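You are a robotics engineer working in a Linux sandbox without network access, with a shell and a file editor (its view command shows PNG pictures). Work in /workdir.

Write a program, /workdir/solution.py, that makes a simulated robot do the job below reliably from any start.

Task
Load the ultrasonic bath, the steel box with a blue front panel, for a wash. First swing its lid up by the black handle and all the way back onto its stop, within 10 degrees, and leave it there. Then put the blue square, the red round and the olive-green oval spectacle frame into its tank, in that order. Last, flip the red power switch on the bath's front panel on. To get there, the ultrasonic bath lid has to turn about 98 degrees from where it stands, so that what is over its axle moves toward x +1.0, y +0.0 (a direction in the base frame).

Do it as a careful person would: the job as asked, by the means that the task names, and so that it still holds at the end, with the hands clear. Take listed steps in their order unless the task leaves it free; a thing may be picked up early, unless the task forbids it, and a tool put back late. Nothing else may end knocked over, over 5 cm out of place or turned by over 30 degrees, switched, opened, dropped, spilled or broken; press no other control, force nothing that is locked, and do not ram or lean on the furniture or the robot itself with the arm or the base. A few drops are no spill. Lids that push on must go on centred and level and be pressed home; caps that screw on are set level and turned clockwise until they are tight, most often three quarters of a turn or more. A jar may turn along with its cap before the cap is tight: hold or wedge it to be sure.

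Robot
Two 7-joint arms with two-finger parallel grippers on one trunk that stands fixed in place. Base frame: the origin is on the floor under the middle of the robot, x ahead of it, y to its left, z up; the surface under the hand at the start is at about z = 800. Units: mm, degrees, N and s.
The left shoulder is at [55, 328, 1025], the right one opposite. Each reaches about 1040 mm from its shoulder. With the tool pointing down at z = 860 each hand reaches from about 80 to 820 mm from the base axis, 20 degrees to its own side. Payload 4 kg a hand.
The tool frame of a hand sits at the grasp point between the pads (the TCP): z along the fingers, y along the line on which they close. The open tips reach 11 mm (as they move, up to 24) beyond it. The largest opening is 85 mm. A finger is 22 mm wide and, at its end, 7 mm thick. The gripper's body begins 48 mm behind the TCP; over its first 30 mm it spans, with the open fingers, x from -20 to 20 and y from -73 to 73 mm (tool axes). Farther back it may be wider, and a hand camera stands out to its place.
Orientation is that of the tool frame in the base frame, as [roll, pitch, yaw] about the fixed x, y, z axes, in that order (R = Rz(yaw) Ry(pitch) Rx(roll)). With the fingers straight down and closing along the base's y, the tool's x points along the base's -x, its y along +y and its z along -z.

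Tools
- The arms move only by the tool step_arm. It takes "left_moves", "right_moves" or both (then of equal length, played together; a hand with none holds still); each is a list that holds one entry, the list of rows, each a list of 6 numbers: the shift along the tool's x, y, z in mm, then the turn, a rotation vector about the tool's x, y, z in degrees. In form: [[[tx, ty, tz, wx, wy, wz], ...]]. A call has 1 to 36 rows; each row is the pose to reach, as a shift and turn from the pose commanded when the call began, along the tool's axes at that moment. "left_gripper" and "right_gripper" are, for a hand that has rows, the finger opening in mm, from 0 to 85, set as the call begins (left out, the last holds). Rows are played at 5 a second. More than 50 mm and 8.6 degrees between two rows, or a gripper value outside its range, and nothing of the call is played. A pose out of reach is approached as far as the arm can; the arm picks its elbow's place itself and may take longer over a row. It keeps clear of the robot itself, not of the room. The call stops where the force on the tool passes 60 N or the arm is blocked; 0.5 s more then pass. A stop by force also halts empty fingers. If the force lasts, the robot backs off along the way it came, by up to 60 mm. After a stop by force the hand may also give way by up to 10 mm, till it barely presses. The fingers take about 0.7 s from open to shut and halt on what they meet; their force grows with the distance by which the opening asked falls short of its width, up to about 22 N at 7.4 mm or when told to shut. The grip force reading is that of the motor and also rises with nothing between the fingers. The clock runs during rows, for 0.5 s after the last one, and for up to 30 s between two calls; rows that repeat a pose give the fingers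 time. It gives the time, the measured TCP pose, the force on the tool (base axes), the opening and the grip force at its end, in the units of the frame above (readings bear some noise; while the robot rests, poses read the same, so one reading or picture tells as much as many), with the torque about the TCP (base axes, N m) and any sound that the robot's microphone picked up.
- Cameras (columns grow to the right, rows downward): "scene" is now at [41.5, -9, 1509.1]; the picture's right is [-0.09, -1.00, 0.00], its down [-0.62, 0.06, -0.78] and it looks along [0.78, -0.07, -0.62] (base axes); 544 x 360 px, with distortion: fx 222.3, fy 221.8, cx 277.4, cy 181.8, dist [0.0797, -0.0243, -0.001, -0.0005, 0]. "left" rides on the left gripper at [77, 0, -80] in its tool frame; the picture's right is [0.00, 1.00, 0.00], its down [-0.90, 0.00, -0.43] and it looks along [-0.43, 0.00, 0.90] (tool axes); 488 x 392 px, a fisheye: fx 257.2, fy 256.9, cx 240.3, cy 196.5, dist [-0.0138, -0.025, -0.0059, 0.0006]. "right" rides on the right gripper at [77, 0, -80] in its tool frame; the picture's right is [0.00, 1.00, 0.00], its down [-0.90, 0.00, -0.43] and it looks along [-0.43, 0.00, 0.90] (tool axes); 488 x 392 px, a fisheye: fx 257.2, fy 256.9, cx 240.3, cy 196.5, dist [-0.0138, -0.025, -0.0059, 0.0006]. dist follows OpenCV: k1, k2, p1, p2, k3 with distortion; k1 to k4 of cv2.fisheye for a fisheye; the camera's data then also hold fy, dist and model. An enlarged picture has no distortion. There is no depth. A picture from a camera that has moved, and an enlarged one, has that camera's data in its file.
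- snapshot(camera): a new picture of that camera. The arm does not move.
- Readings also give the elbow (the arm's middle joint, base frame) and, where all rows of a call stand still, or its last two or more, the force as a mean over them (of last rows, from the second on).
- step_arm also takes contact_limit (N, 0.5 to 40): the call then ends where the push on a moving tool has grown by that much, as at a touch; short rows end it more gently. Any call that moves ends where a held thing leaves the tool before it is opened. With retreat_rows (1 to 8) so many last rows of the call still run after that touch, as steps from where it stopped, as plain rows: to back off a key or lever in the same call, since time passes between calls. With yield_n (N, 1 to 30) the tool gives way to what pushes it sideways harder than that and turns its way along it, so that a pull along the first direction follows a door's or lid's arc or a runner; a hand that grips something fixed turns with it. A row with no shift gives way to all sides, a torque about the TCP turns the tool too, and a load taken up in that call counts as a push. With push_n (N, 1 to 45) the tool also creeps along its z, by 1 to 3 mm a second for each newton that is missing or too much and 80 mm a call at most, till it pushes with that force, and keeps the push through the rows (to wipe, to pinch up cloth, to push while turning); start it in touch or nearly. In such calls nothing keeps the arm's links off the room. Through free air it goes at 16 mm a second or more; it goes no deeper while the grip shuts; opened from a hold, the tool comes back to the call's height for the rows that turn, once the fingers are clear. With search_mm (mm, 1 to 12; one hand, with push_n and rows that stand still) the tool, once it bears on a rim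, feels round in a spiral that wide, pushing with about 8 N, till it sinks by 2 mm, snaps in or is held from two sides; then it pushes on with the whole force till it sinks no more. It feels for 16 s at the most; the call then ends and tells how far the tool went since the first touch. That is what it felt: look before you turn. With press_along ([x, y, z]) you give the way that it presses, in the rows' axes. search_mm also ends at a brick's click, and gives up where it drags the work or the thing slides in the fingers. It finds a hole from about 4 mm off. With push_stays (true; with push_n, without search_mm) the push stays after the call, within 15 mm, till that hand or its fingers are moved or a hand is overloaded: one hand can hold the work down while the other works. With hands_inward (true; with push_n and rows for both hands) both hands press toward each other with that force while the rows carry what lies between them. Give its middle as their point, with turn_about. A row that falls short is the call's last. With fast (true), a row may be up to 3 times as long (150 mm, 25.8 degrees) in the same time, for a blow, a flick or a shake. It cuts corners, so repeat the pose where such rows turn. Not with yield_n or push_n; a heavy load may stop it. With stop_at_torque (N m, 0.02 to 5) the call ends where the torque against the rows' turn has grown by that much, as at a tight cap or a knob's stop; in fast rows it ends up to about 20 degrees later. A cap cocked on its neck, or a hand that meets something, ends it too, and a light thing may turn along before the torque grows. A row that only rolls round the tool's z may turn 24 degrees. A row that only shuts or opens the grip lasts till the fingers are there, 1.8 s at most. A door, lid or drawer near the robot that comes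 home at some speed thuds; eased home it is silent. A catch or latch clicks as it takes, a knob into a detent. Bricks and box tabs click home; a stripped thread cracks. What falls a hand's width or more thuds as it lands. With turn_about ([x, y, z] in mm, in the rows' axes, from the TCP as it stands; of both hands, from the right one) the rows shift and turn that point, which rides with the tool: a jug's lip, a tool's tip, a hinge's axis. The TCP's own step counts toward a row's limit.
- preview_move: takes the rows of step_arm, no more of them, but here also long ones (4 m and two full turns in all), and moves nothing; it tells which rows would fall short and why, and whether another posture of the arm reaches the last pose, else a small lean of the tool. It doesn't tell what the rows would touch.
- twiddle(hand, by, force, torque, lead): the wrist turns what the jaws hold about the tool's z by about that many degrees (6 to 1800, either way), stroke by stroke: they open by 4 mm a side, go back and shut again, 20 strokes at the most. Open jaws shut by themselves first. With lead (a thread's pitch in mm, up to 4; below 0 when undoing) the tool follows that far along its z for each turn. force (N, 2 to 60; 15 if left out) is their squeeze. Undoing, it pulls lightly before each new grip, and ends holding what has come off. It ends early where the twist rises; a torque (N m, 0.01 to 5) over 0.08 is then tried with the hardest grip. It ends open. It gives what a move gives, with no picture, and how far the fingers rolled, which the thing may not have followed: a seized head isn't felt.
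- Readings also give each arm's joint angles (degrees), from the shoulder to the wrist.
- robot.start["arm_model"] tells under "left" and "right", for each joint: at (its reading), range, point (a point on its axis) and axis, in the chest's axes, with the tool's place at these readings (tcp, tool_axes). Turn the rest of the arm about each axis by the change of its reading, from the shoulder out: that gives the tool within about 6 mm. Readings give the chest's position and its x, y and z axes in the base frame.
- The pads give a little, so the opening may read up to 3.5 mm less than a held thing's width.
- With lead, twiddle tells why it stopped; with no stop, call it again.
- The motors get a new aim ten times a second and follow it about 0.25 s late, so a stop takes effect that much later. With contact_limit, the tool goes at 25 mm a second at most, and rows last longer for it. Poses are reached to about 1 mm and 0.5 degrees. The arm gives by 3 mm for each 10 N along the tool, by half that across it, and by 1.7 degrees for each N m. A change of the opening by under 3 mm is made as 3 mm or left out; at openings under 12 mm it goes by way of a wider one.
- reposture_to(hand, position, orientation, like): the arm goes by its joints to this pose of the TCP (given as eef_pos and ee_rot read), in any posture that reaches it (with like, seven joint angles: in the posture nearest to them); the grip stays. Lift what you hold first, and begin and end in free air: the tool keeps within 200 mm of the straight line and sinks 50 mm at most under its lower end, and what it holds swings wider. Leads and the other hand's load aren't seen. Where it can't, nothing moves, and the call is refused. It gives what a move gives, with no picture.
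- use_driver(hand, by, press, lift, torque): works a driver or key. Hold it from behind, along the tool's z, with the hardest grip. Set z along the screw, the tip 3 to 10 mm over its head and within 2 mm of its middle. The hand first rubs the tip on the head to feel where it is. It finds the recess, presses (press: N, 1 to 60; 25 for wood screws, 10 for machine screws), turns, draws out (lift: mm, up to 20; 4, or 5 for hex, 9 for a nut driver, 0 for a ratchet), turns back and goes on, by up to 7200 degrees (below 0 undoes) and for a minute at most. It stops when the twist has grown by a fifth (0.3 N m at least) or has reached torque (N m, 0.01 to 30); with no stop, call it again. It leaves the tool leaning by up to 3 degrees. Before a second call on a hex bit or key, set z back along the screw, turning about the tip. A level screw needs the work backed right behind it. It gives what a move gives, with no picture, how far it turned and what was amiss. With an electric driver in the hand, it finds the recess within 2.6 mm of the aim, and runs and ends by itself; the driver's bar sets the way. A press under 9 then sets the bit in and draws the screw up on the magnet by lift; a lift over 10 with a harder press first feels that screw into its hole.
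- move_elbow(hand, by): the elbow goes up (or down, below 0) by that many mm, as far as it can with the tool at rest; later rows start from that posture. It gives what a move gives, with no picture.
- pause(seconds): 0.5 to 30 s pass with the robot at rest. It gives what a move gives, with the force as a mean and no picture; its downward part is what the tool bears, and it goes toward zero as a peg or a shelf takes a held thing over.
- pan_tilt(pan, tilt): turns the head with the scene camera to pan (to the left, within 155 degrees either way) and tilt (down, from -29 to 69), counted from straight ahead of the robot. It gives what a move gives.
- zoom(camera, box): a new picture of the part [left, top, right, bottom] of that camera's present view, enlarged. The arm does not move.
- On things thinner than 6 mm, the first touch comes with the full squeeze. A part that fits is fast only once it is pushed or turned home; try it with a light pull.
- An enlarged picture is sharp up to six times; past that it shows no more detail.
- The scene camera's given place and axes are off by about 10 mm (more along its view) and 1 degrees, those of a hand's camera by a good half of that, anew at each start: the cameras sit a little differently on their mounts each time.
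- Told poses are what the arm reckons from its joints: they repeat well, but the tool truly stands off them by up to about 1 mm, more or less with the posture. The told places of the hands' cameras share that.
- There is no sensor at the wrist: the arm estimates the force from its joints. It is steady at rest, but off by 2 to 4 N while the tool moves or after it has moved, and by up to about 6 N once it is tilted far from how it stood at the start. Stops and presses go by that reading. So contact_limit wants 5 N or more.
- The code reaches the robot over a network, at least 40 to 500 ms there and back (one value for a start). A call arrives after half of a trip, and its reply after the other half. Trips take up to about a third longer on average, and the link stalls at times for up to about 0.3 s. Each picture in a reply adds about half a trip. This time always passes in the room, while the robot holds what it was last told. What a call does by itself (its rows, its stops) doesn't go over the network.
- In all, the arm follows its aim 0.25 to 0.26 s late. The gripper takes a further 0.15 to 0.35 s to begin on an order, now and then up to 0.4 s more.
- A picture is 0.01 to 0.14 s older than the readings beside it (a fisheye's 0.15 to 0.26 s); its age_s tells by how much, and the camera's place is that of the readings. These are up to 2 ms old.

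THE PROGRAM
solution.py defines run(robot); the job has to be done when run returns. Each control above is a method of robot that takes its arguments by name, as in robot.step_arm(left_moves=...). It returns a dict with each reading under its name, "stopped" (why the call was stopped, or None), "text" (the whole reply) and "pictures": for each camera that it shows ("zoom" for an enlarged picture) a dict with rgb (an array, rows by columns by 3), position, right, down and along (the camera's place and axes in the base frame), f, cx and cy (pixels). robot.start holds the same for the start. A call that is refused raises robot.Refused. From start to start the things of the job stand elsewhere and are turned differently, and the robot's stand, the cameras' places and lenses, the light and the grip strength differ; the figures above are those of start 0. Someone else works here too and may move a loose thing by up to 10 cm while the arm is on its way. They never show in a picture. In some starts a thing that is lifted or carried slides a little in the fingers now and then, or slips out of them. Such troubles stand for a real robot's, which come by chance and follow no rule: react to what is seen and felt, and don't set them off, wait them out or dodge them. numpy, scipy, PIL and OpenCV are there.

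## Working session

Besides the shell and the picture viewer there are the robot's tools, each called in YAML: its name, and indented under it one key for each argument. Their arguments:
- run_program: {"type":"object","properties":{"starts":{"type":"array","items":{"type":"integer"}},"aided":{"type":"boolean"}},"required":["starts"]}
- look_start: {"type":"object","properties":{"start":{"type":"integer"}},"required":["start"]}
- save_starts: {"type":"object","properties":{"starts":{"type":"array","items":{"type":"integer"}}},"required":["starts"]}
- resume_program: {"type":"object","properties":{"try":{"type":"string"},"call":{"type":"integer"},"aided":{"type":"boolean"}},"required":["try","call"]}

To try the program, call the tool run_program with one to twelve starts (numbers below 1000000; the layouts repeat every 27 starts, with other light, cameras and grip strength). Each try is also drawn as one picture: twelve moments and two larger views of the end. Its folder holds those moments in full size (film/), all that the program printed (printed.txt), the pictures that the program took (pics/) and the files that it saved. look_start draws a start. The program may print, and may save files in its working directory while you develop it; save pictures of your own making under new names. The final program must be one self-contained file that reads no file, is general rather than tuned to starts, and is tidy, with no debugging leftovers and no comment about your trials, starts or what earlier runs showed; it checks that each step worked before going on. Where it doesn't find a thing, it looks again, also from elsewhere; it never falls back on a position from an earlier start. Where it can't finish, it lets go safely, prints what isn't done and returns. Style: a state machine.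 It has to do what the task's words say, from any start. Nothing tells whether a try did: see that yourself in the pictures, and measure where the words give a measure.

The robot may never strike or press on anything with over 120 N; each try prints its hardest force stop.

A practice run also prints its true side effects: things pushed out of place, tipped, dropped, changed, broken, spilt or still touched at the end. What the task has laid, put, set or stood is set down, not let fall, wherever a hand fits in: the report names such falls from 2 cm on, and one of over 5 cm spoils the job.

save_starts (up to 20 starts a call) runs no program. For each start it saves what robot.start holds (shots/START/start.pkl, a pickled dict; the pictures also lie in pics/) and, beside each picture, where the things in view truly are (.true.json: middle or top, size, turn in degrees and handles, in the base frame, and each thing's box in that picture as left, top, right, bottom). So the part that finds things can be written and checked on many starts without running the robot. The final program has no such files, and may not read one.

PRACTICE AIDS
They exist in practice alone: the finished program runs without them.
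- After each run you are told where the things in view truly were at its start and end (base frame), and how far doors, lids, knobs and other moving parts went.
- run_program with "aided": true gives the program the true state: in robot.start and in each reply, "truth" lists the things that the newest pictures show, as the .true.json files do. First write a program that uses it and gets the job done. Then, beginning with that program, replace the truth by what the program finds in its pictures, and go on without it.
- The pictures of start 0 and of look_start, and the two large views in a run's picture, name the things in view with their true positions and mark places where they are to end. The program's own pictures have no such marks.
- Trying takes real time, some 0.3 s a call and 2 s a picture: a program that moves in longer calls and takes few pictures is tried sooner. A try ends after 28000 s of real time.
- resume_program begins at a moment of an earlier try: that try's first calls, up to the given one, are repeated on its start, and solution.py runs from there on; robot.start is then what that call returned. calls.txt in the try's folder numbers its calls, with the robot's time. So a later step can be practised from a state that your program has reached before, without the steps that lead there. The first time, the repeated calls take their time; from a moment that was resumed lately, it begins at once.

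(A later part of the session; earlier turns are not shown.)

View /workdir/runs/014_start7/film.png

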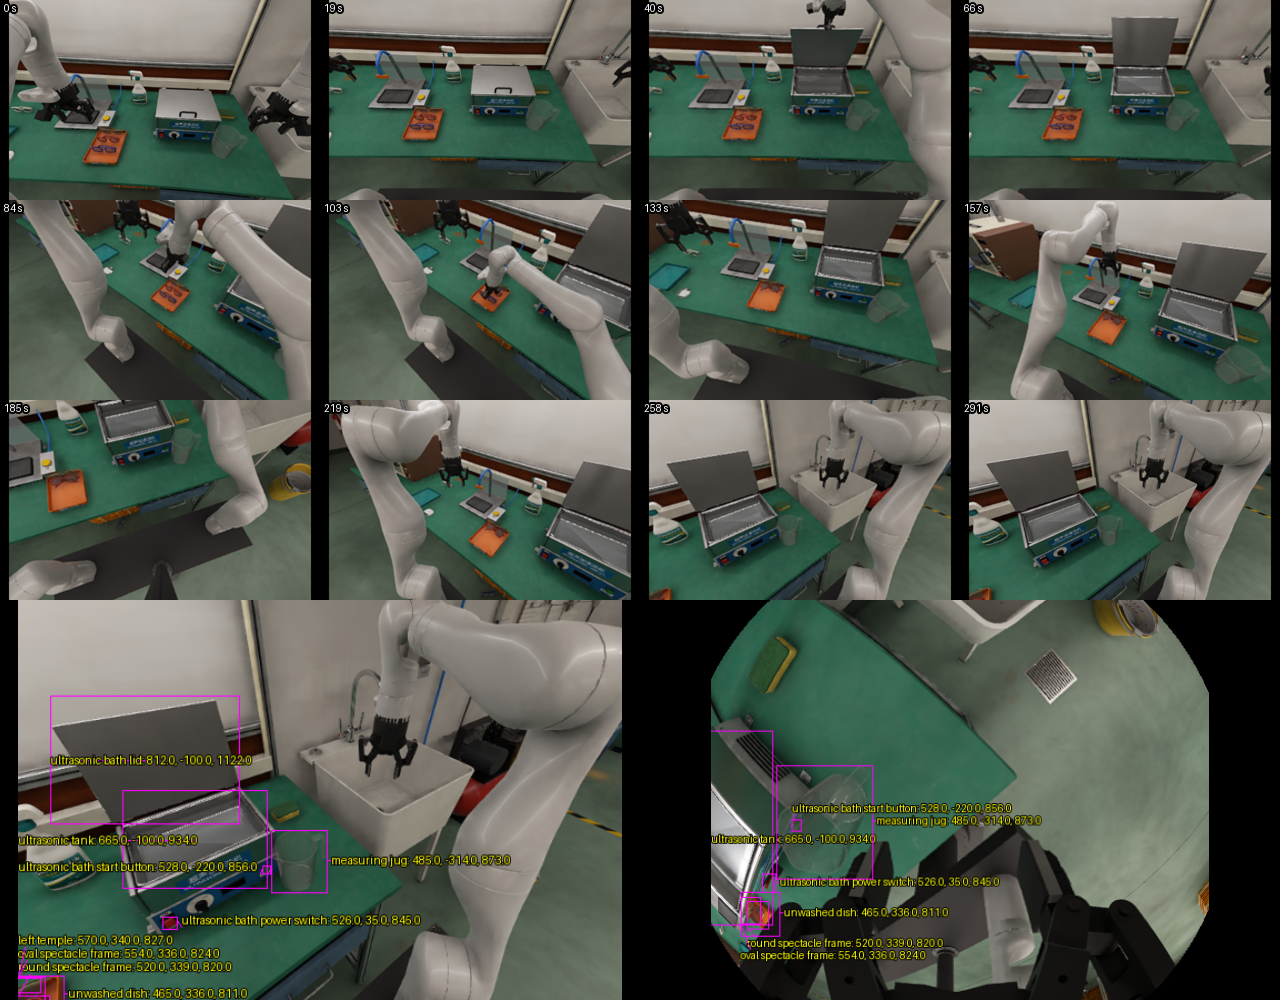

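```bash
cd /workdir && ls -la . src dev && wc -l src/*.py && cat build.sh && cat src/10_base.py
```

```text
.:
total 108
drwxr-xr-x  8 agent agent  4096 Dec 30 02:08 .
drwxr-xr-x 22 root  root   4096 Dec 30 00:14 ..
-rwxr-xr-x  1 agent agent   136 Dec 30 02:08 build.sh
drwxr-xr-x  2 agent agent  4096 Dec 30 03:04 dev
-rw-r--r--  1 agent agent   657 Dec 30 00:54 mont.py
drwxr-xr-x  2 agent agent  4096 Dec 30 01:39 pics
drwxr-xr-x 42 agent agent  4096 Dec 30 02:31 runs
drwxr-xr-x 29 agent agent  4096 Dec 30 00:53 shots
-rw-r--r--  1 agent agent 63707 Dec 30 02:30 solution.py
drwxr-xr-x  2 agent agent  4096 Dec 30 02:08 src
drwxr-xr-x  3 agent agent  4096 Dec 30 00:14 start0
-rw-r--r--  1 agent agent   774 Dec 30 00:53 summ.py

dev:
total 148
drwxr-xr-x 2 agent agent 4096 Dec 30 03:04 .
drwxr-xr-x 8 agent agent 4096 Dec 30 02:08 ..
-rw-r--r-- 1 agent agent 2372 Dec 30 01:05 cam.py
-rw-r--r-- 1 agent agent   18 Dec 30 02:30 cfg.py
-rw-r--r-- 1 agent agent 2360 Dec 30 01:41 data.py
-rw-r--r-- 1 agent agent 1150 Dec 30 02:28 digest.py
-rw-r--r-- 1 agent agent  704 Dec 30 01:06 e1.py
-rw-r--r-- 1 agent agent  369 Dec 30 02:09 ed.py
-rw-r--r-- 1 agent agent  389 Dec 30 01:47 elb.py
-rw-r--r-- 1 agent agent 1185 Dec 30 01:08 fing0.py
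-rw-r--r-- 1 agent agent 1719 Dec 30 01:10 fing1.py
-rw-r--r-- 1 agent agent 6160 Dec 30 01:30 job_aided.py
-rw-r--r-- 1 agent agent 1455 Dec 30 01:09 kin.py
-rw-r--r-- 1 agent agent 2159 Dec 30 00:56 lib.py
-rw-r--r-- 1 agent agent  647 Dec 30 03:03 lidset.py
-rw-r--r-- 1 agent agent 1205 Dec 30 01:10 meas.py
-rw-r--r-- 1 agent agent  793 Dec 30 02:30 sab_drop.py
-rw-r--r-- 1 agent agent 3484 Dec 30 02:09 spy.py
-rw-r--r-- 1 agent agent  470 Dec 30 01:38 t1.py
-rw-r--r-- 1 agent agent 1637 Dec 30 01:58 t10.py
-rw-r--r-- 1 agent agent 1545 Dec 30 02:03 t11.py
-rw-r--r-- 1 agent agent  640 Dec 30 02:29 t12.py
-rw-r--r-- 1 agent agent 1263 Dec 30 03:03 t13.py
-rw-r--r-- 1 agent agent  561 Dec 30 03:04 t13b.py
-rw-r--r-- 1 agent agent 1294 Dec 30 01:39 t2.py
-rw-r--r-- 1 agent agent 1285 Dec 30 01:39 t3.py
-rw-r--r-- 1 agent agent 1191 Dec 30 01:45 t4.py
-rw-r--r-- 1 agent agent 1298 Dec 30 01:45 t5.py
-rw-r--r-- 1 agent agent 1078 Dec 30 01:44 t6.py
-rw-r--r-- 1 agent agent  644 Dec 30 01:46 t7.py
-rw-r--r-- 1 agent agent  835 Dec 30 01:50 t8.py
-rw-r--r-- 1 agent agent 1207 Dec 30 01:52 t9.py
-rw-r--r-- 1 agent agent 1005 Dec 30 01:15 t_bath.py
-rw-r--r-- 1 agent agent 1755 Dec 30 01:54 t_plan.py
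-rw-r--r-- 1 agent agent 4626 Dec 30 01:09 vis.py

src:
total 84
drwxr-xr-x 2 agent agent  4096 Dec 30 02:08 .
drwxr-xr-x 8 agent agent  4096 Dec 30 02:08 ..
-rw-r--r-- 1 agent agent 11551 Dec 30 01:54 10_base.py
-rw-r--r-- 1 agent agent  5944 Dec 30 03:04 20_bath.py
-rw-r--r-- 1 agent agent  8597 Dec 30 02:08 30_frames.py
-rw-r--r-- 1 agent agent  9005 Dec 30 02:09 40_arm.py
-rw-r--r-- 1 agent agent  5487 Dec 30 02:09 50_plan.py
-rw-r--r-- 1 agent agent  1885 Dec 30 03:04 55_lid.py
-rw-r--r-- 1 agent agent 17091 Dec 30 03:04 60_job.py
  277 src/10_base.py
  136 src/20_bath.py
  175 src/30_frames.py
  209 src/40_arm.py
  106 src/50_plan.py
   43 src/55_lid.py
  398 src/60_job.py
 1344 total
#!/bin/sh
cd /workdir; cat src/*.py "$@" > solution.py; python -c "import ast;ast.parse(open('solution.py').read())"; wc -l solution.py
"""Load the ultrasonic bath: open its lid, set three spectacle frames into the tank, switch it on.

Lengths are in mm and angles in degrees. A pose is a position and a matrix whose columns are the
axes, both in the base frame. The job itself is the state machine at the end of the file.
"""
import itertools
from collections import Counter, namedtuple
from operator import itemgetter

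import cv2
import numpy as np
from scipy.spatial.transform import Rotation

X, Y, Z = np.eye(3)
first = itemgetter(0)
BENCH_Z = 800.0
BENCH_COLOUR = np.array([-0.57, -0.19])


# ---------------------------------------------------------------- geometry

def unit(v):
    v = np.asarray(v, float)
    return v / np.maximum(np.linalg.norm(v, axis=-1, keepdims=True), 1e-12)


def spin(vector):
    """Matrix of a rotation vector."""
    return Rotation.from_rotvec(vector, degrees=True).as_matrix()


def spin_of(matrix):
    """Rotation vector of a matrix."""
    return Rotation.from_matrix(matrix).as_rotvec(degrees=True)


def turn_between(a, b):
    """Rotation vector that takes the direction a to b."""
    about = np.cross(a, b)
    return unit(about) * np.degrees(np.arctan2(np.linalg.norm(about), a @ b))


def azimuth(v):
    return np.degrees(np.arctan2(v[1], v[0]))


def wrap(angle):
    return (angle + 180) % 360 - 180


def tool_axes(fingers, closing):
    """Tool axes from the way the fingers point and the line on which they close."""
    z = unit(fingers)
    y = unit(closing - z * (closing @ z))
    return np.column_stack([np.cross(y, z), y, z])


def lattice(*ranges):
    return np.array(list(itertools.product(*ranges)), float)


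class Pose(namedtuple("Pose", "at axes")):
    def world(self, local):
        return np.asarray(local) @ self.axes.T + self.at

    def local(self, world):
        return (world - self.at) @ self.axes

    def carry(self, inner):
        """A pose given in this one's axes, in the base frame."""
        return Pose(self.world(inner.at), self.axes @ inner.axes)

    def relate(self, outer):
        """A pose given in the base frame, in this one's axes."""
        return Pose(self.local(outer.at), self.axes.T @ outer.axes)

    def shifted(self, by):
        return Pose(self.at + by, self.axes)

    def advanced(self, distance):
        """Moved along its own z."""
        return self.shifted(distance * self.axes[:, 2])


# ---------------------------------------------------------------- pictures

class View:
    """A picture and the camera that took it."""

    def __init__(self, picture, camera=None):
        self.rgb = picture["rgb"].astype(np.float32)
        self.camera = camera or Pose(np.asarray(picture["position"], float),
                                     np.column_stack([picture[k] for k in ("right", "down", "along")]))
        self.focal = np.array([picture["f"], picture.get("fy", picture["f"])])
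        self.centre = np.array([picture["cx"], picture["cy"]])
        self.model = picture.get("model")
        self.dist = picture.get("dist")
        self.clear = np.ones(self.rgb.shape[:2], np.float32)    # 0 where what is sought can't show
        self.water_z = None                                     # things under water look nearer and paler

    def project(self, points):
        if self.water_z is not None:
            points = points + 0.28 * np.maximum(self.water_z - points[..., 2:], 0) * Z
        c = self.camera.local(points)
        if self.model == "fisheye":
            r = np.maximum(np.hypot(c[..., 0], c[..., 1]), 1e-9)
            t = np.arctan2(r, c[..., 2])
            bent = t * np.polyval([*self.dist[::-1], 1], np.minimum(t * t, 2.0))
            return c[..., :2] * (bent / r)[..., None] * self.focal + self.centre
        xy = c[..., :2] / np.maximum(c[..., 2:], 1.0)
        if self.model == "radial":
            r2 = np.minimum((xy ** 2).sum(-1, keepdims=True), 3.0)
            xy = xy * (1 + self.dist[0] * r2 + self.dist[1] * r2 ** 2)
        return xy * self.focal + self.centre

    def cover(self, corners):
        """1 on the pixels that a convex body takes up, else 0."""
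        hull = cv2.convexHull(np.rint(self.project(corners)).astype(np.int32))
        return cv2.fillConvexPoly(np.zeros_like(self.clear), hull, 1)

    def hide(self, corners):
        self.clear *= 1 - self.cover(corners)

    def scale(self, point):
        """Pixels per mm at a point."""
        return self.focal[0] / np.linalg.norm(point - self.camera.at)

    def brightness(self):
        return self.rgb.max(2) + 10

    def colour(self):
        """Log ratios of red and of blue to green. The bench, or the steel under water, tells their cast."""
        r, g, b = np.log(blur(self.rgb, 0.6) + 12).transpose(2, 0, 1)
        ratios = np.stack([r - g, b - g])
        if self.water_z is not None:
            return [2 * (c - blur(c * self.clear, 25) / (blur(self.clear, 25) + 1e-3)) for c in ratios]
        casts = ratios[:, g > np.log(80)].T - BENCH_COLOUR
        casts = casts[(np.abs(casts) < [0.25, 0.16]).all(1)]
        return ratios - np.median(casts, 0)[:, None, None].astype(np.float32) if len(casts) > 2000 else ratios


def blur(image, sigma):
    return cv2.GaussianBlur(image, (0, 0), sigma)


def ramp(value, zero, one):
    return np.clip((value - zero) / (one - zero), 0, 1).astype(np.float32)


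def sample(image, pixels, outside=0.0):
    flat = pixels.reshape(-1, 2).astype(np.float32)
    width = min(len(flat), 4096)
    grid = np.vstack([flat, flat[:-len(flat) % width]]).reshape(-1, width, 2)
    values = cv2.remap(image, grid, None, cv2.INTER_LINEAR, borderMode=cv2.BORDER_CONSTANT, borderValue=outside)
    return values.ravel()[:len(flat)].reshape(pixels.shape[:-1])


def climb(score, start, steps, rounds=4):
    """Pattern search for the highest score; the steps halve from round to round."""
    x, steps = np.array(start, float), np.array(steps, float)
    best = score(x)
    for _ in range(rounds):
        for _ in range(20):
            before = x
            for step in np.diag(steps):
                for trial in (x + step, x - step):
                    value = score(trial)
                    if value > best:
                        x, best = trial, value
                        break
            if x is before:
                break
            value = score(2 * x - before)
            if value > best:
                x, best = 2 * x - before, value
        steps = steps / 2
    return x, best


def edge(a, b, bright, count):
    """Marks on a straight edge: each a point, one further along it and one to its bright side."""
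    points = np.linspace(a, b, count)
    return np.stack([points, points + 0.2 * unit(np.subtract(b, a)), points + 0.2 * unit(bright)], 1)


def edge_pixels(view, marks):
    """Where edge marks lie in a picture, and the direction from dark to bright there."""
    here, onward, bright = np.moveaxis(view.project(marks), -2, 0)
    normal = unit(onward - here)[..., ::-1] * [1, -1]
    return here, normal * np.sign(((bright - here) * normal).sum(-1, keepdims=True))


def edge_contrast(image, pixels, normals, gap):
    ratio = sample(image, pixels + gap * normals, np.nan) / sample(image, pixels - gap * normals, np.nan)
    return np.tanh(4 * np.nan_to_num(np.log(ratio))).mean(-1)


def fit_edges(image, edges, start, spread, reaches=(4, 3, 2, 2)):
    """Robust fit of x so that edges(x) lie on the picture's edges. Gives x and the share that does."""
    x, spread = np.array(start, float), np.array(spread, float)
    for reach in reaches:
        pixels, normals = edges(x)
        t = np.arange(-reach - 1, reach + 1.01, 0.25)
        profile = sample(image, pixels[:, None] + t[:, None] * normals[:, None], np.nan)
        slope = np.nan_to_num((profile[:, 8:] - profile[:, :-8]) / profile.mean(1, keepdims=True))
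        t = t[4:-4]
        peak = (slope * np.exp(-0.5 * (t / reach) ** 2)).argmax(1)
        slope = slope * (np.abs(t - t[peak][:, None]) <= 1.5)
        mass = np.maximum(slope - 0.6 * slope.max(1, keepdims=True), 0) + 1e-9
        offset = mass @ t / mass.sum(1)
        strength = ramp(slope.max(1), 0.05, 0.15)
        jacobian = np.column_stack([((edges(x + d / 100)[0] - pixels) * normals).sum(1) * 100
                                    for d in np.diag(spread)])
        step = np.zeros(len(x))
        for k in range(8):
            weight = strength / (1 + ((offset - jacobian @ step) / max(0.5, reach / 2 ** k)) ** 2)
            step = np.linalg.solve(jacobian.T @ (weight[:, None] * jacobian) + np.eye(len(x)),
                                   jacobian.T @ (weight * offset) - (x - start) / spread)
        x = x + step * spread
    return x, np.mean((np.abs(offset - jacobian @ step) < 1) & (strength > 0.3))


# ---------------------------------------------------------------- the hand

NOMINAL_MOUNT = Pose(np.array([77.0, 0, -80]), spin(-25.5 * Y) @ spin(90 * Z))


def tip_reach(opening):
    """How far the fingertips stand beyond the TCP."""
    return np.sqrt(57.5 ** 2 - (opening / 2 - 5.7) ** 2) - 33.1


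def calibrate_mount(picture, opening):
    """The hand camera's pose in the tool frame, from where the fingertips show. Also the fit's quality."""
    tip, side = tip_reach(opening), opening / 2
    marks = np.concatenate([edge((-11, side, tip - 30), (-11, side, tip - 2), -Y, 14),
                            edge((-9, side, tip), (9, side, tip), Z, 10),
                            edge((11, side + 1.3, tip - 35), (11, side + 1.3, tip - 3), Y, 14),
                            edge((11, side + 6.7, tip - 35), (11, side + 6.7, tip - 12), -Y, 10)])
    marks = np.concatenate([marks, marks * [1, -1, 1]])
    view = View(picture, NOMINAL_MOUNT)
    image = view.brightness()
    shifts = lattice(*[range(-18, 19, 2)] * 3)
    contrast = edge_contrast(blur(image, 1.2), *edge_pixels(view, marks - shifts[:, None, None]), 1.5)

    def mount(x):
        return Pose(NOMINAL_MOUNT.at + x[:3], NOMINAL_MOUNT.axes @ spin(x[3:]))

    def edges(x):
        view.camera = mount(x)
        return edge_pixels(view, marks)

    x, quality = fit_edges(blur(image, 0.6), edges, [*shifts[contrast.argmax()], 0, 0, 0], [5, 5, 5, 0.2, 0.2, 0.5])
    return mount(x), quality


def hand_outline(opening):
    """Corner points of fingers, linkage, camera and wrist in the tool frame."""
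    tip, side = tip_reach(opening), opening / 2
    both = (-1, 1)
    return np.concatenate([lattice((-11, 11), (-side - 7, -side, side, side + 7), [tip]),
                           lattice((-12, 12), (-side - 15, side + 15), [tip - 36]),
                           lattice((-19, 19), (-side - 32, side + 32), [tip - 47]),
                           lattice((-19, 19), (-70, 70), (-62, -88)),
                           lattice((-58, 0, 68, 102), (-22, 22), (-75, -112)),
                           lattice((45, 82), (-50, 50), (-118, -146)),
                           *[lattice([42 * s], [0], (-150, -220, -310)) for s in both],
                           *[lattice([0], [42 * s], (-150, -220, -310)) for s in both]])


def finger_blocks(opening):
    """Corners of the pads and of the links behind them, as the hand's camera has them in view."""
    tip, side = tip_reach(opening), opening / 2
    pad = lattice((-12, 12), (side - 0.5, side + 8), (tip + 1, tip - 40))
    link = np.concatenate([lattice((-14, 14), (side - 1, side + 16), [tip - 30]),
                           lattice((-20, 20), (0, 75), [-60]), lattice((-20, 20), [side + 34], [tip - 42])])
    return [block * [1, flip, 1] for block in (pad, link) for flip in (-1, 1)]
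```

```bash
cd /workdir && cat src/20_bath.py src/30_frames.py
```

```text
# ---------------------------------------------------------------- the bath
# Its frame: the origin on the bench under the tank's middle, x toward the hinge, z up.

HINGE = np.array([132.0, 0, 188])
HANDLE = np.array([-116.0, 0, 220])
BAR_RADIUS = 5.0
LID_STOP = 98.0
ROCKER_TOP = np.array([-145.0, 135, 55])
DISPLAY = np.array([-137.0, -20, 55])
RIM_Z, WATER_Z, FLOOR_Z = 182.0, 145.0, 94.0
BODY_HALF = np.array([136.0, 172])
TANK_HALF = np.array([108.0, 148])


def bath_pose(x):
    """From x, y, z and yaw."""
    return Pose(np.array(x[:3], float), spin(x[3] * Z))


def on_lid(bath, points, angle):
    """Where points of the shut lid (bath frame) are when it stands at this angle."""
    return bath.world(HINGE + (points - HINGE) @ spin(angle * Y).T)


def box(half, bottom, top):
    return lattice((-half[0], half[0]), (-half[1], half[1]), (bottom, top))


def in_tank(bath, point):
    local = bath.local(point)
    return (np.abs(local[:2]) < TANK_HALF).all() and local[2] < RIM_Z


def ground_under(bath, point):
    """The place on the tank's floor, or on the bench, under a point."""
    low = np.array([*point[:2], BENCH_Z + 2])
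    return np.array([*point[:2], bath.at[2] + FLOOR_Z]) if in_tank(bath, low) else low


def narrowed(view, bath, place):
    """The view, narrowed to the tank if the place lies in it, else to what the bath doesn't hide."""
    if in_tank(bath, place):
        view.water_z = bath.at[2] + WATER_Z
        view.clear *= view.cover(bath.world(box(TANK_HALF, FLOOR_Z, FLOOR_Z + 30)))
    else:
        view.hide(bath.world(box(BODY_HALF, 0, RIM_Z)))
    return view


def best_placing(score, places, yaws):
    """The best of all level poses; score(place) rates them once place(points) has put points there."""
    best = (-np.inf, None)
    for yaw in yaws:
        values = score(lambda points: points @ spin(yaw * Z).T + places[:, None])
        best = max(best, (values.max(), [*places[values.argmax()], yaw]), key=lambda b: b[0])
    return best


def find_bath(view):
    """Rough pose of the bath from its blue panel and label, or None."""
    red, blue = view.colour()
    mask = ramp(blue - red, 0.45, 0.8) * ramp(blue, 0.0, 0.15)
    blues = np.concatenate([lattice([-136], (-150, -95, -70, 20, 105, 150), (25, 50, 75)),
                            lattice([-136], range(-60, 21, 20), (20, 80)),
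                            lattice([-130], range(-80, 81, 20), (112, 155))])
    others = np.concatenate([lattice([-136], (-175, 175), (25, 50, 75)),
                             lattice([-130], (-140, -110, 110, 140), (112, 135, 155)),
                             lattice([-136], range(-140, 141, 40), (-15, 190))])

    def scorer(image):
        return lambda place: (sample(image, view.project(place(blues))).mean(-1)
                              - sample(image, view.project(place(others))).mean(-1))

    places = lattice(range(400, 951, 15), range(-600, 601, 15), [BENCH_Z])
    _, rough = best_placing(scorer(blur(mask, 2.0)), places, range(-30, 31, 10))
    sharp = scorer(blur(mask, 0.8))
    x, quality = climb(lambda x: sharp(bath_pose(x).world), rough, [8, 8, 0, 4])
    return bath_pose(x) if quality > 0.3 else None


def handle_line():
    """Middle line of the handle, from foot to foot."""
    arc = np.radians([0, 30, 60, 90])
    half = np.concatenate([lattice([40], (-26, -22, -18, -14)),
                           np.column_stack([30 + 10 * np.cos(arc), 10 * np.sin(arc) - 10]),
                           lattice(range(26, 0, -4), [0])])
    whole = np.concatenate([half, half[::-1] * [-1, 1]])
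    return HANDLE + np.column_stack([np.zeros(len(whole)), whole])


def tube_edges(view, line, radius=BAR_RADIUS):
    """Both outlines of a dark tube with this middle line."""
    along = unit(np.gradient(line, axis=-2))
    out = unit(np.cross(along, line - view.camera.at))
    marks = [np.stack([line + s * radius * out, line + s * radius * out + 0.2 * along,
                       line + s * (radius + 0.2) * out], -2) for s in (-1, 1)]
    return edge_pixels(view, np.concatenate(marks, -3))


def fit_bath(view, rough):
    """Exact pose of the shut bath from a close view of its handle, or None."""
    image, line = view.brightness(), handle_line()
    soft = blur(image, 1.5)
    places = rough.at + lattice(range(-60, 61, 3), range(-60, 61, 3), [0])
    yaws = azimuth(rough.axes[:, 0]) + np.arange(-12, 13, 4)
    _, start = best_placing(lambda place: edge_contrast(soft, *tube_edges(view, place(line)), 3), places, yaws)
    level = bath_pose(start)
    bar = level.world(HANDLE)

    def pose(x):
        axes = spin(x[3] * Z) @ level.axes
        return Pose(bar + x[:3] - axes @ HANDLE, axes)

    x, quality = fit_edges(blur(image, 0.6), lambda x: tube_edges(view, pose(x).world(line), x[4]),
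                           [0, 0, 0, 0, BAR_RADIUS], [10, 10, 4, 5, 1], (6, 4, 3, 2, 2))
    return pose(x) if quality > 0.6 else None


def lid_angle(view, bath):
    """How far the lid stands open, from where its handle shows, or None."""
    image = view.brightness() * np.exp(2 * np.maximum(np.hypot(*view.colour()) - 0.12, 0))     # only greys stay dark
    line = handle_line()[2:-2]
    trials = lattice(np.arange(-1.2, LID_STOP + 4, 0.4), range(-12, 13, 2))
    lines = np.array([on_lid(bath, line + shift * Y, angle) for angle, shift in trials])
    contrast = edge_contrast(blur(image, 1.0), *tube_edges(view, lines), 2.5)
    return max(trials[contrast > contrast.max() - 0.01, 0].mean(), 0) if contrast.max() > 0.85 else None


def reds_on_panel(view, bath, middle, half):
    """Those points (bath frame) of a 1 mm grid before the panel that show a bright red."""
    red, blue = view.colour()
    points = middle + lattice([0], range(-half[0], half[0] + 1), range(-half[1], half[1] + 1))
    mask = ramp(red + np.minimum(blue, 0), 0.4, 0.9) * ramp(view.rgb[..., 0], 50, 90)
    return points[sample(mask, view.project(bath.world(points))) > 0.5]


# ---------------------------------------------------------------- the spectacle frames
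# A frame's own axes: x from the lenses toward the folded temples, y along its width, z up as worn.

WIRE = 2.0              # half the thickness of rims and temples


def steepness(image):
    return np.hypot(*np.gradient(blur(image, 0.8)))


def blueness(red, blue):
    return ramp(blue + 0.5 * np.minimum(red, 0) - 0.3 * np.maximum(red - 0.3, 0), 0, 0.3)


def redness(red, blue):
    beside_blue = cv2.dilate(ramp(blue, 0.08, 0.2), np.ones((5, 5)))
    return ramp(red - np.maximum(-1.2 * blue, 3 * blue), 0.1, 0.65) * (1 - beside_blue)


def oliveness(red, blue):
    """Orange and green blur into olive where they meet; such seams are told by their steepness."""
    return (ramp(blue, -0.03, -0.3) * ramp(blue, -0.7, -0.55) * ramp(steepness(red), 0.2, 0.1)
            * ramp(np.abs(red + 0.3 * blue + 0.06), 0.3, 0.15))


class Spectacles:
    """Colour and wire model of a folded frame."""

    def __init__(self, name, tint, height, squareness):
        self.name, self.tint = name, tint
        t = np.radians(np.arange(0, 361, 15))
        radius = (np.abs(np.cos(t)) ** squareness + np.abs(np.sin(t)) ** squareness) ** (-1 / squareness)
        rim = np.column_stack([35 + 25.5 * radius * np.cos(t), (height / 2 - WIRE) * radius * np.sin(t)])
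        hinge_z = 32 - height / 2
        half = [rim, lattice((0, 6, 12), [hinge_z - 2]), lattice((59, 67), [hinge_z])]
        fronts = [part * [side, 1] for part in half for side in (-1, 1)]
        run = np.linspace(0, 116, 15)
        drop = np.interp(run, [80, 116], [hinge_z, WIRE - height / 2])
        self.wires = [np.column_stack([6 * (part[:, 0] / 65) ** 2 - 4.5, part]) for part in fronts] + [
            np.column_stack([6.5 + 0 * run, 66 - run, drop]), np.column_stack([6.5 + 0.14 * run, run - 66, drop])]
        self.points = np.concatenate(self.wires)
        self.joints = np.cumsum([len(wire) for wire in self.wires])[:-1]

    def mask(self, view, near):
        """How much each pixel looks like a thin part in this frame's colour."""
        size = int(20 * view.scale(near)) | 1
        thin = cv2.morphologyEx(self.tint(*view.colour()), cv2.MORPH_TOPHAT, np.ones((size, size)))
        return ramp(thin, 0.1, 0.65) * ramp(view.rgb.max(2), 20, 35) * view.clear

    def foot(self, pose):
        return pose.world(self.points)[:, 2].min() - WIRE

    def resting(self, pose, ground, tolerance=np.inf):
        """The pose, put onto the ground if it is that near to it."""
        drop = ground - self.foot(pose)
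        return pose.shifted(drop * Z) if abs(drop) < tolerance else pose


FRAMES = (Spectacles("blue square frame", blueness, 43, 5),
          Spectacles("red round frame", redness, 47, 2),
          Spectacles("olive oval frame", oliveness, 40, 2.7))


class Patch:
    """A frame's mask in one view, cut out around a point and scaled to one pixel a mm."""
    RADIUS = 110

    def __init__(self, model, view, mask, middle):
        self.model, self.view, self.scale = model, view, view.scale(middle)
        self.corner = view.project(middle) - self.RADIUS * self.scale
        pixels = self.corner + self.scale * np.mgrid[:2 * self.RADIUS, :2 * self.RADIUS].T
        self.mask, self.clear = sample(mask, pixels), sample(view.clear, pixels)
        self.soft = {sigma: blur(self.mask, sigma) * self.clear for sigma in (3, 1)}

    def _pixels(self, pose):
        return np.clip((self.view.project(pose.world(self.model.points)) - self.corner) / self.scale, -999, 999)

    def drawing(self, pose):
        canvas = np.zeros(self.mask.shape, np.uint8)
        wires = np.split(np.rint(16 * self._pixels(pose)).astype(np.int32), self.model.joints)
        cv2.polylines(canvas, wires[-2:], False, 1, 2, cv2.LINE_8, 4)
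        return cv2.polylines(canvas, wires[:-2], False, 1, 4, cv2.LINE_8, 4)

    def response(self, pose, sigma):
        """Matched filter of the frame drawn at this pose."""
        drawn = self.drawing(pose)
        count = cv2.countNonZero(drawn)
        covered, seen = (cv2.mean(image, drawn)[0] * count for image in (self.soft[sigma], self.clear))
        return covered / np.sqrt(seen + 200)

    def likeness(self, pose):
        """From 0 to 1: how well the mask at and around the frame agrees with the drawing."""
        hull = cv2.convexHull(np.rint(self._pixels(pose)).astype(np.int32))
        around = cv2.dilate(cv2.fillConvexPoly(np.zeros_like(self.mask), hull, 1), np.ones((21, 21)))
        whole = blur(self.drawing(pose).astype(np.float32), 1)
        drawn, mask = whole * self.clear, self.soft[1] * around
        expected = max((drawn ** 2).sum(), 0.75 * (whole ** 2).sum(), 600)
        return (drawn * mask).sum() / np.sqrt(expected * max((mask ** 2).sum(), 0.3 * expected))


def refine_frame(patches, pose, sigma, ground=None):
    """Score and pose of the best fit nearby; with ground, of one that rests at about that height."""
    def moved(x):
        return Pose(pose.world(x[:3]), pose.axes @ spin(x[3:]))

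    def score(x):
        trial = moved(x)
        lift = 0 if ground is None else patches[0].model.foot(trial) - ground
        return np.mean([patch.response(trial, sigma) for patch in patches]) - np.log1p((lift / 8) ** 2)

    x, value = climb(score, np.zeros(6), sigma * np.array([1.3, 1.3, 1.3, 1.5, 4, 1.5]), 2)
    return value, moved(x)


def confirm_frame(model, views, pose, ground=None):
    """Likeness in the worst view, and pose, of a frame that should be about there."""
    patches = [Patch(model, view, model.mask(view, pose.at), pose.at) for view in views]
    for sigma in 3, 1:
        _, pose = refine_frame(patches, pose, sigma, ground)
    return min(patch.likeness(pose) for patch in patches), pose


def streaks(view, mask, middle, reach, count):
    """Places and directions, in the level plane through middle, where the mask shows a frame-sized streak."""
    cell = 3.0
    steps = np.arange(-reach - 70, reach + 71, cell)
    places = middle + lattice(steps, steps, [0]).reshape(len(steps), -1, 3)
    plan = sample(mask, view.project(places))
    x, y = np.mgrid[-32:33, -32:33] * cell
    responses = []
    for yaw in np.radians(range(0, 180, 10)):
        along, across = np.abs(x * np.cos(yaw) + y * np.sin(yaw)), np.abs(y * np.cos(yaw) - x * np.sin(yaw))
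        kernel = ramp(along, 75, 55) * ramp(across, 32, 8) - 0.25 * ramp(along, 96, 85) * ramp(across, 55, 45)
        responses.append(cv2.filter2D(plan, -1, kernel * cell ** 2))
    best, turn = np.max(responses, 0), np.argmax(responses, 0)
    best[np.linalg.norm(places - middle, axis=-1) > reach] = 0
    for _ in range(count):
        peak = np.unravel_index(best.argmax(), best.shape)
        if best[peak] < 120:
            return
        yield places[peak], 10.0 * turn[peak]
        best[np.linalg.norm(places - places[peak], axis=-1) < 45] = 0


def search_frame(model, views, middle, reach):
    """The frame's likeness in the worst view, and its pose, resting on something at about middle's height."""
    masks = [model.mask(view, middle) for view in views]
    found = (0.0, None)
    for place, yaw in streaks(views[-1], masks[-1], middle + 22 * Z, reach, 3):
        patches = [Patch(model, view, mask, place) for view, mask in zip(views, masks)]
        trials = []
        for flip, roll in lattice((-90, 90), range(0, 360, 20)):
            axes = spin((yaw + flip) * Z) @ spin(roll * Y)
            resting = model.resting(Pose(place - axes @ model.points.mean(0), axes), middle[2])
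            shifts = lattice(range(-30, 31, 15), (-7, 0, 7), [0]) @ spin(yaw * Z).T
            trials.append(max(((sum(patch.response(resting.shifted(s), 3) for patch in patches), resting.shifted(s))
                               for s in shifts), key=first))
        for sigma, count in (3, 14), (1, 7):
            trials = [refine_frame(patches, pose, sigma, middle[2])
                      for _, pose in sorted(trials, key=first, reverse=True)[:count]]
        pose = max(trials, key=first)[1]
        found = max(found, (min(patch.likeness(pose) for patch in patches), pose), key=first)
        if found[0] > 0.8:
            break
    return found


def find_dish(view):
    """The most orange place on the bench: the frames' dish, if it is in view."""
    red, blue = view.colour()
    orange = ramp(red, 0.2, 0.4) * ramp(blue, -0.25, -0.45) * ramp(view.rgb[..., 0], 60, 100)
    places = lattice(range(150, 900, 10), range(-800, 800, 10), [BENCH_Z])
    return places[blur(sample(orange, view.project(places)).reshape(75, -1), 6).argmax()]
```

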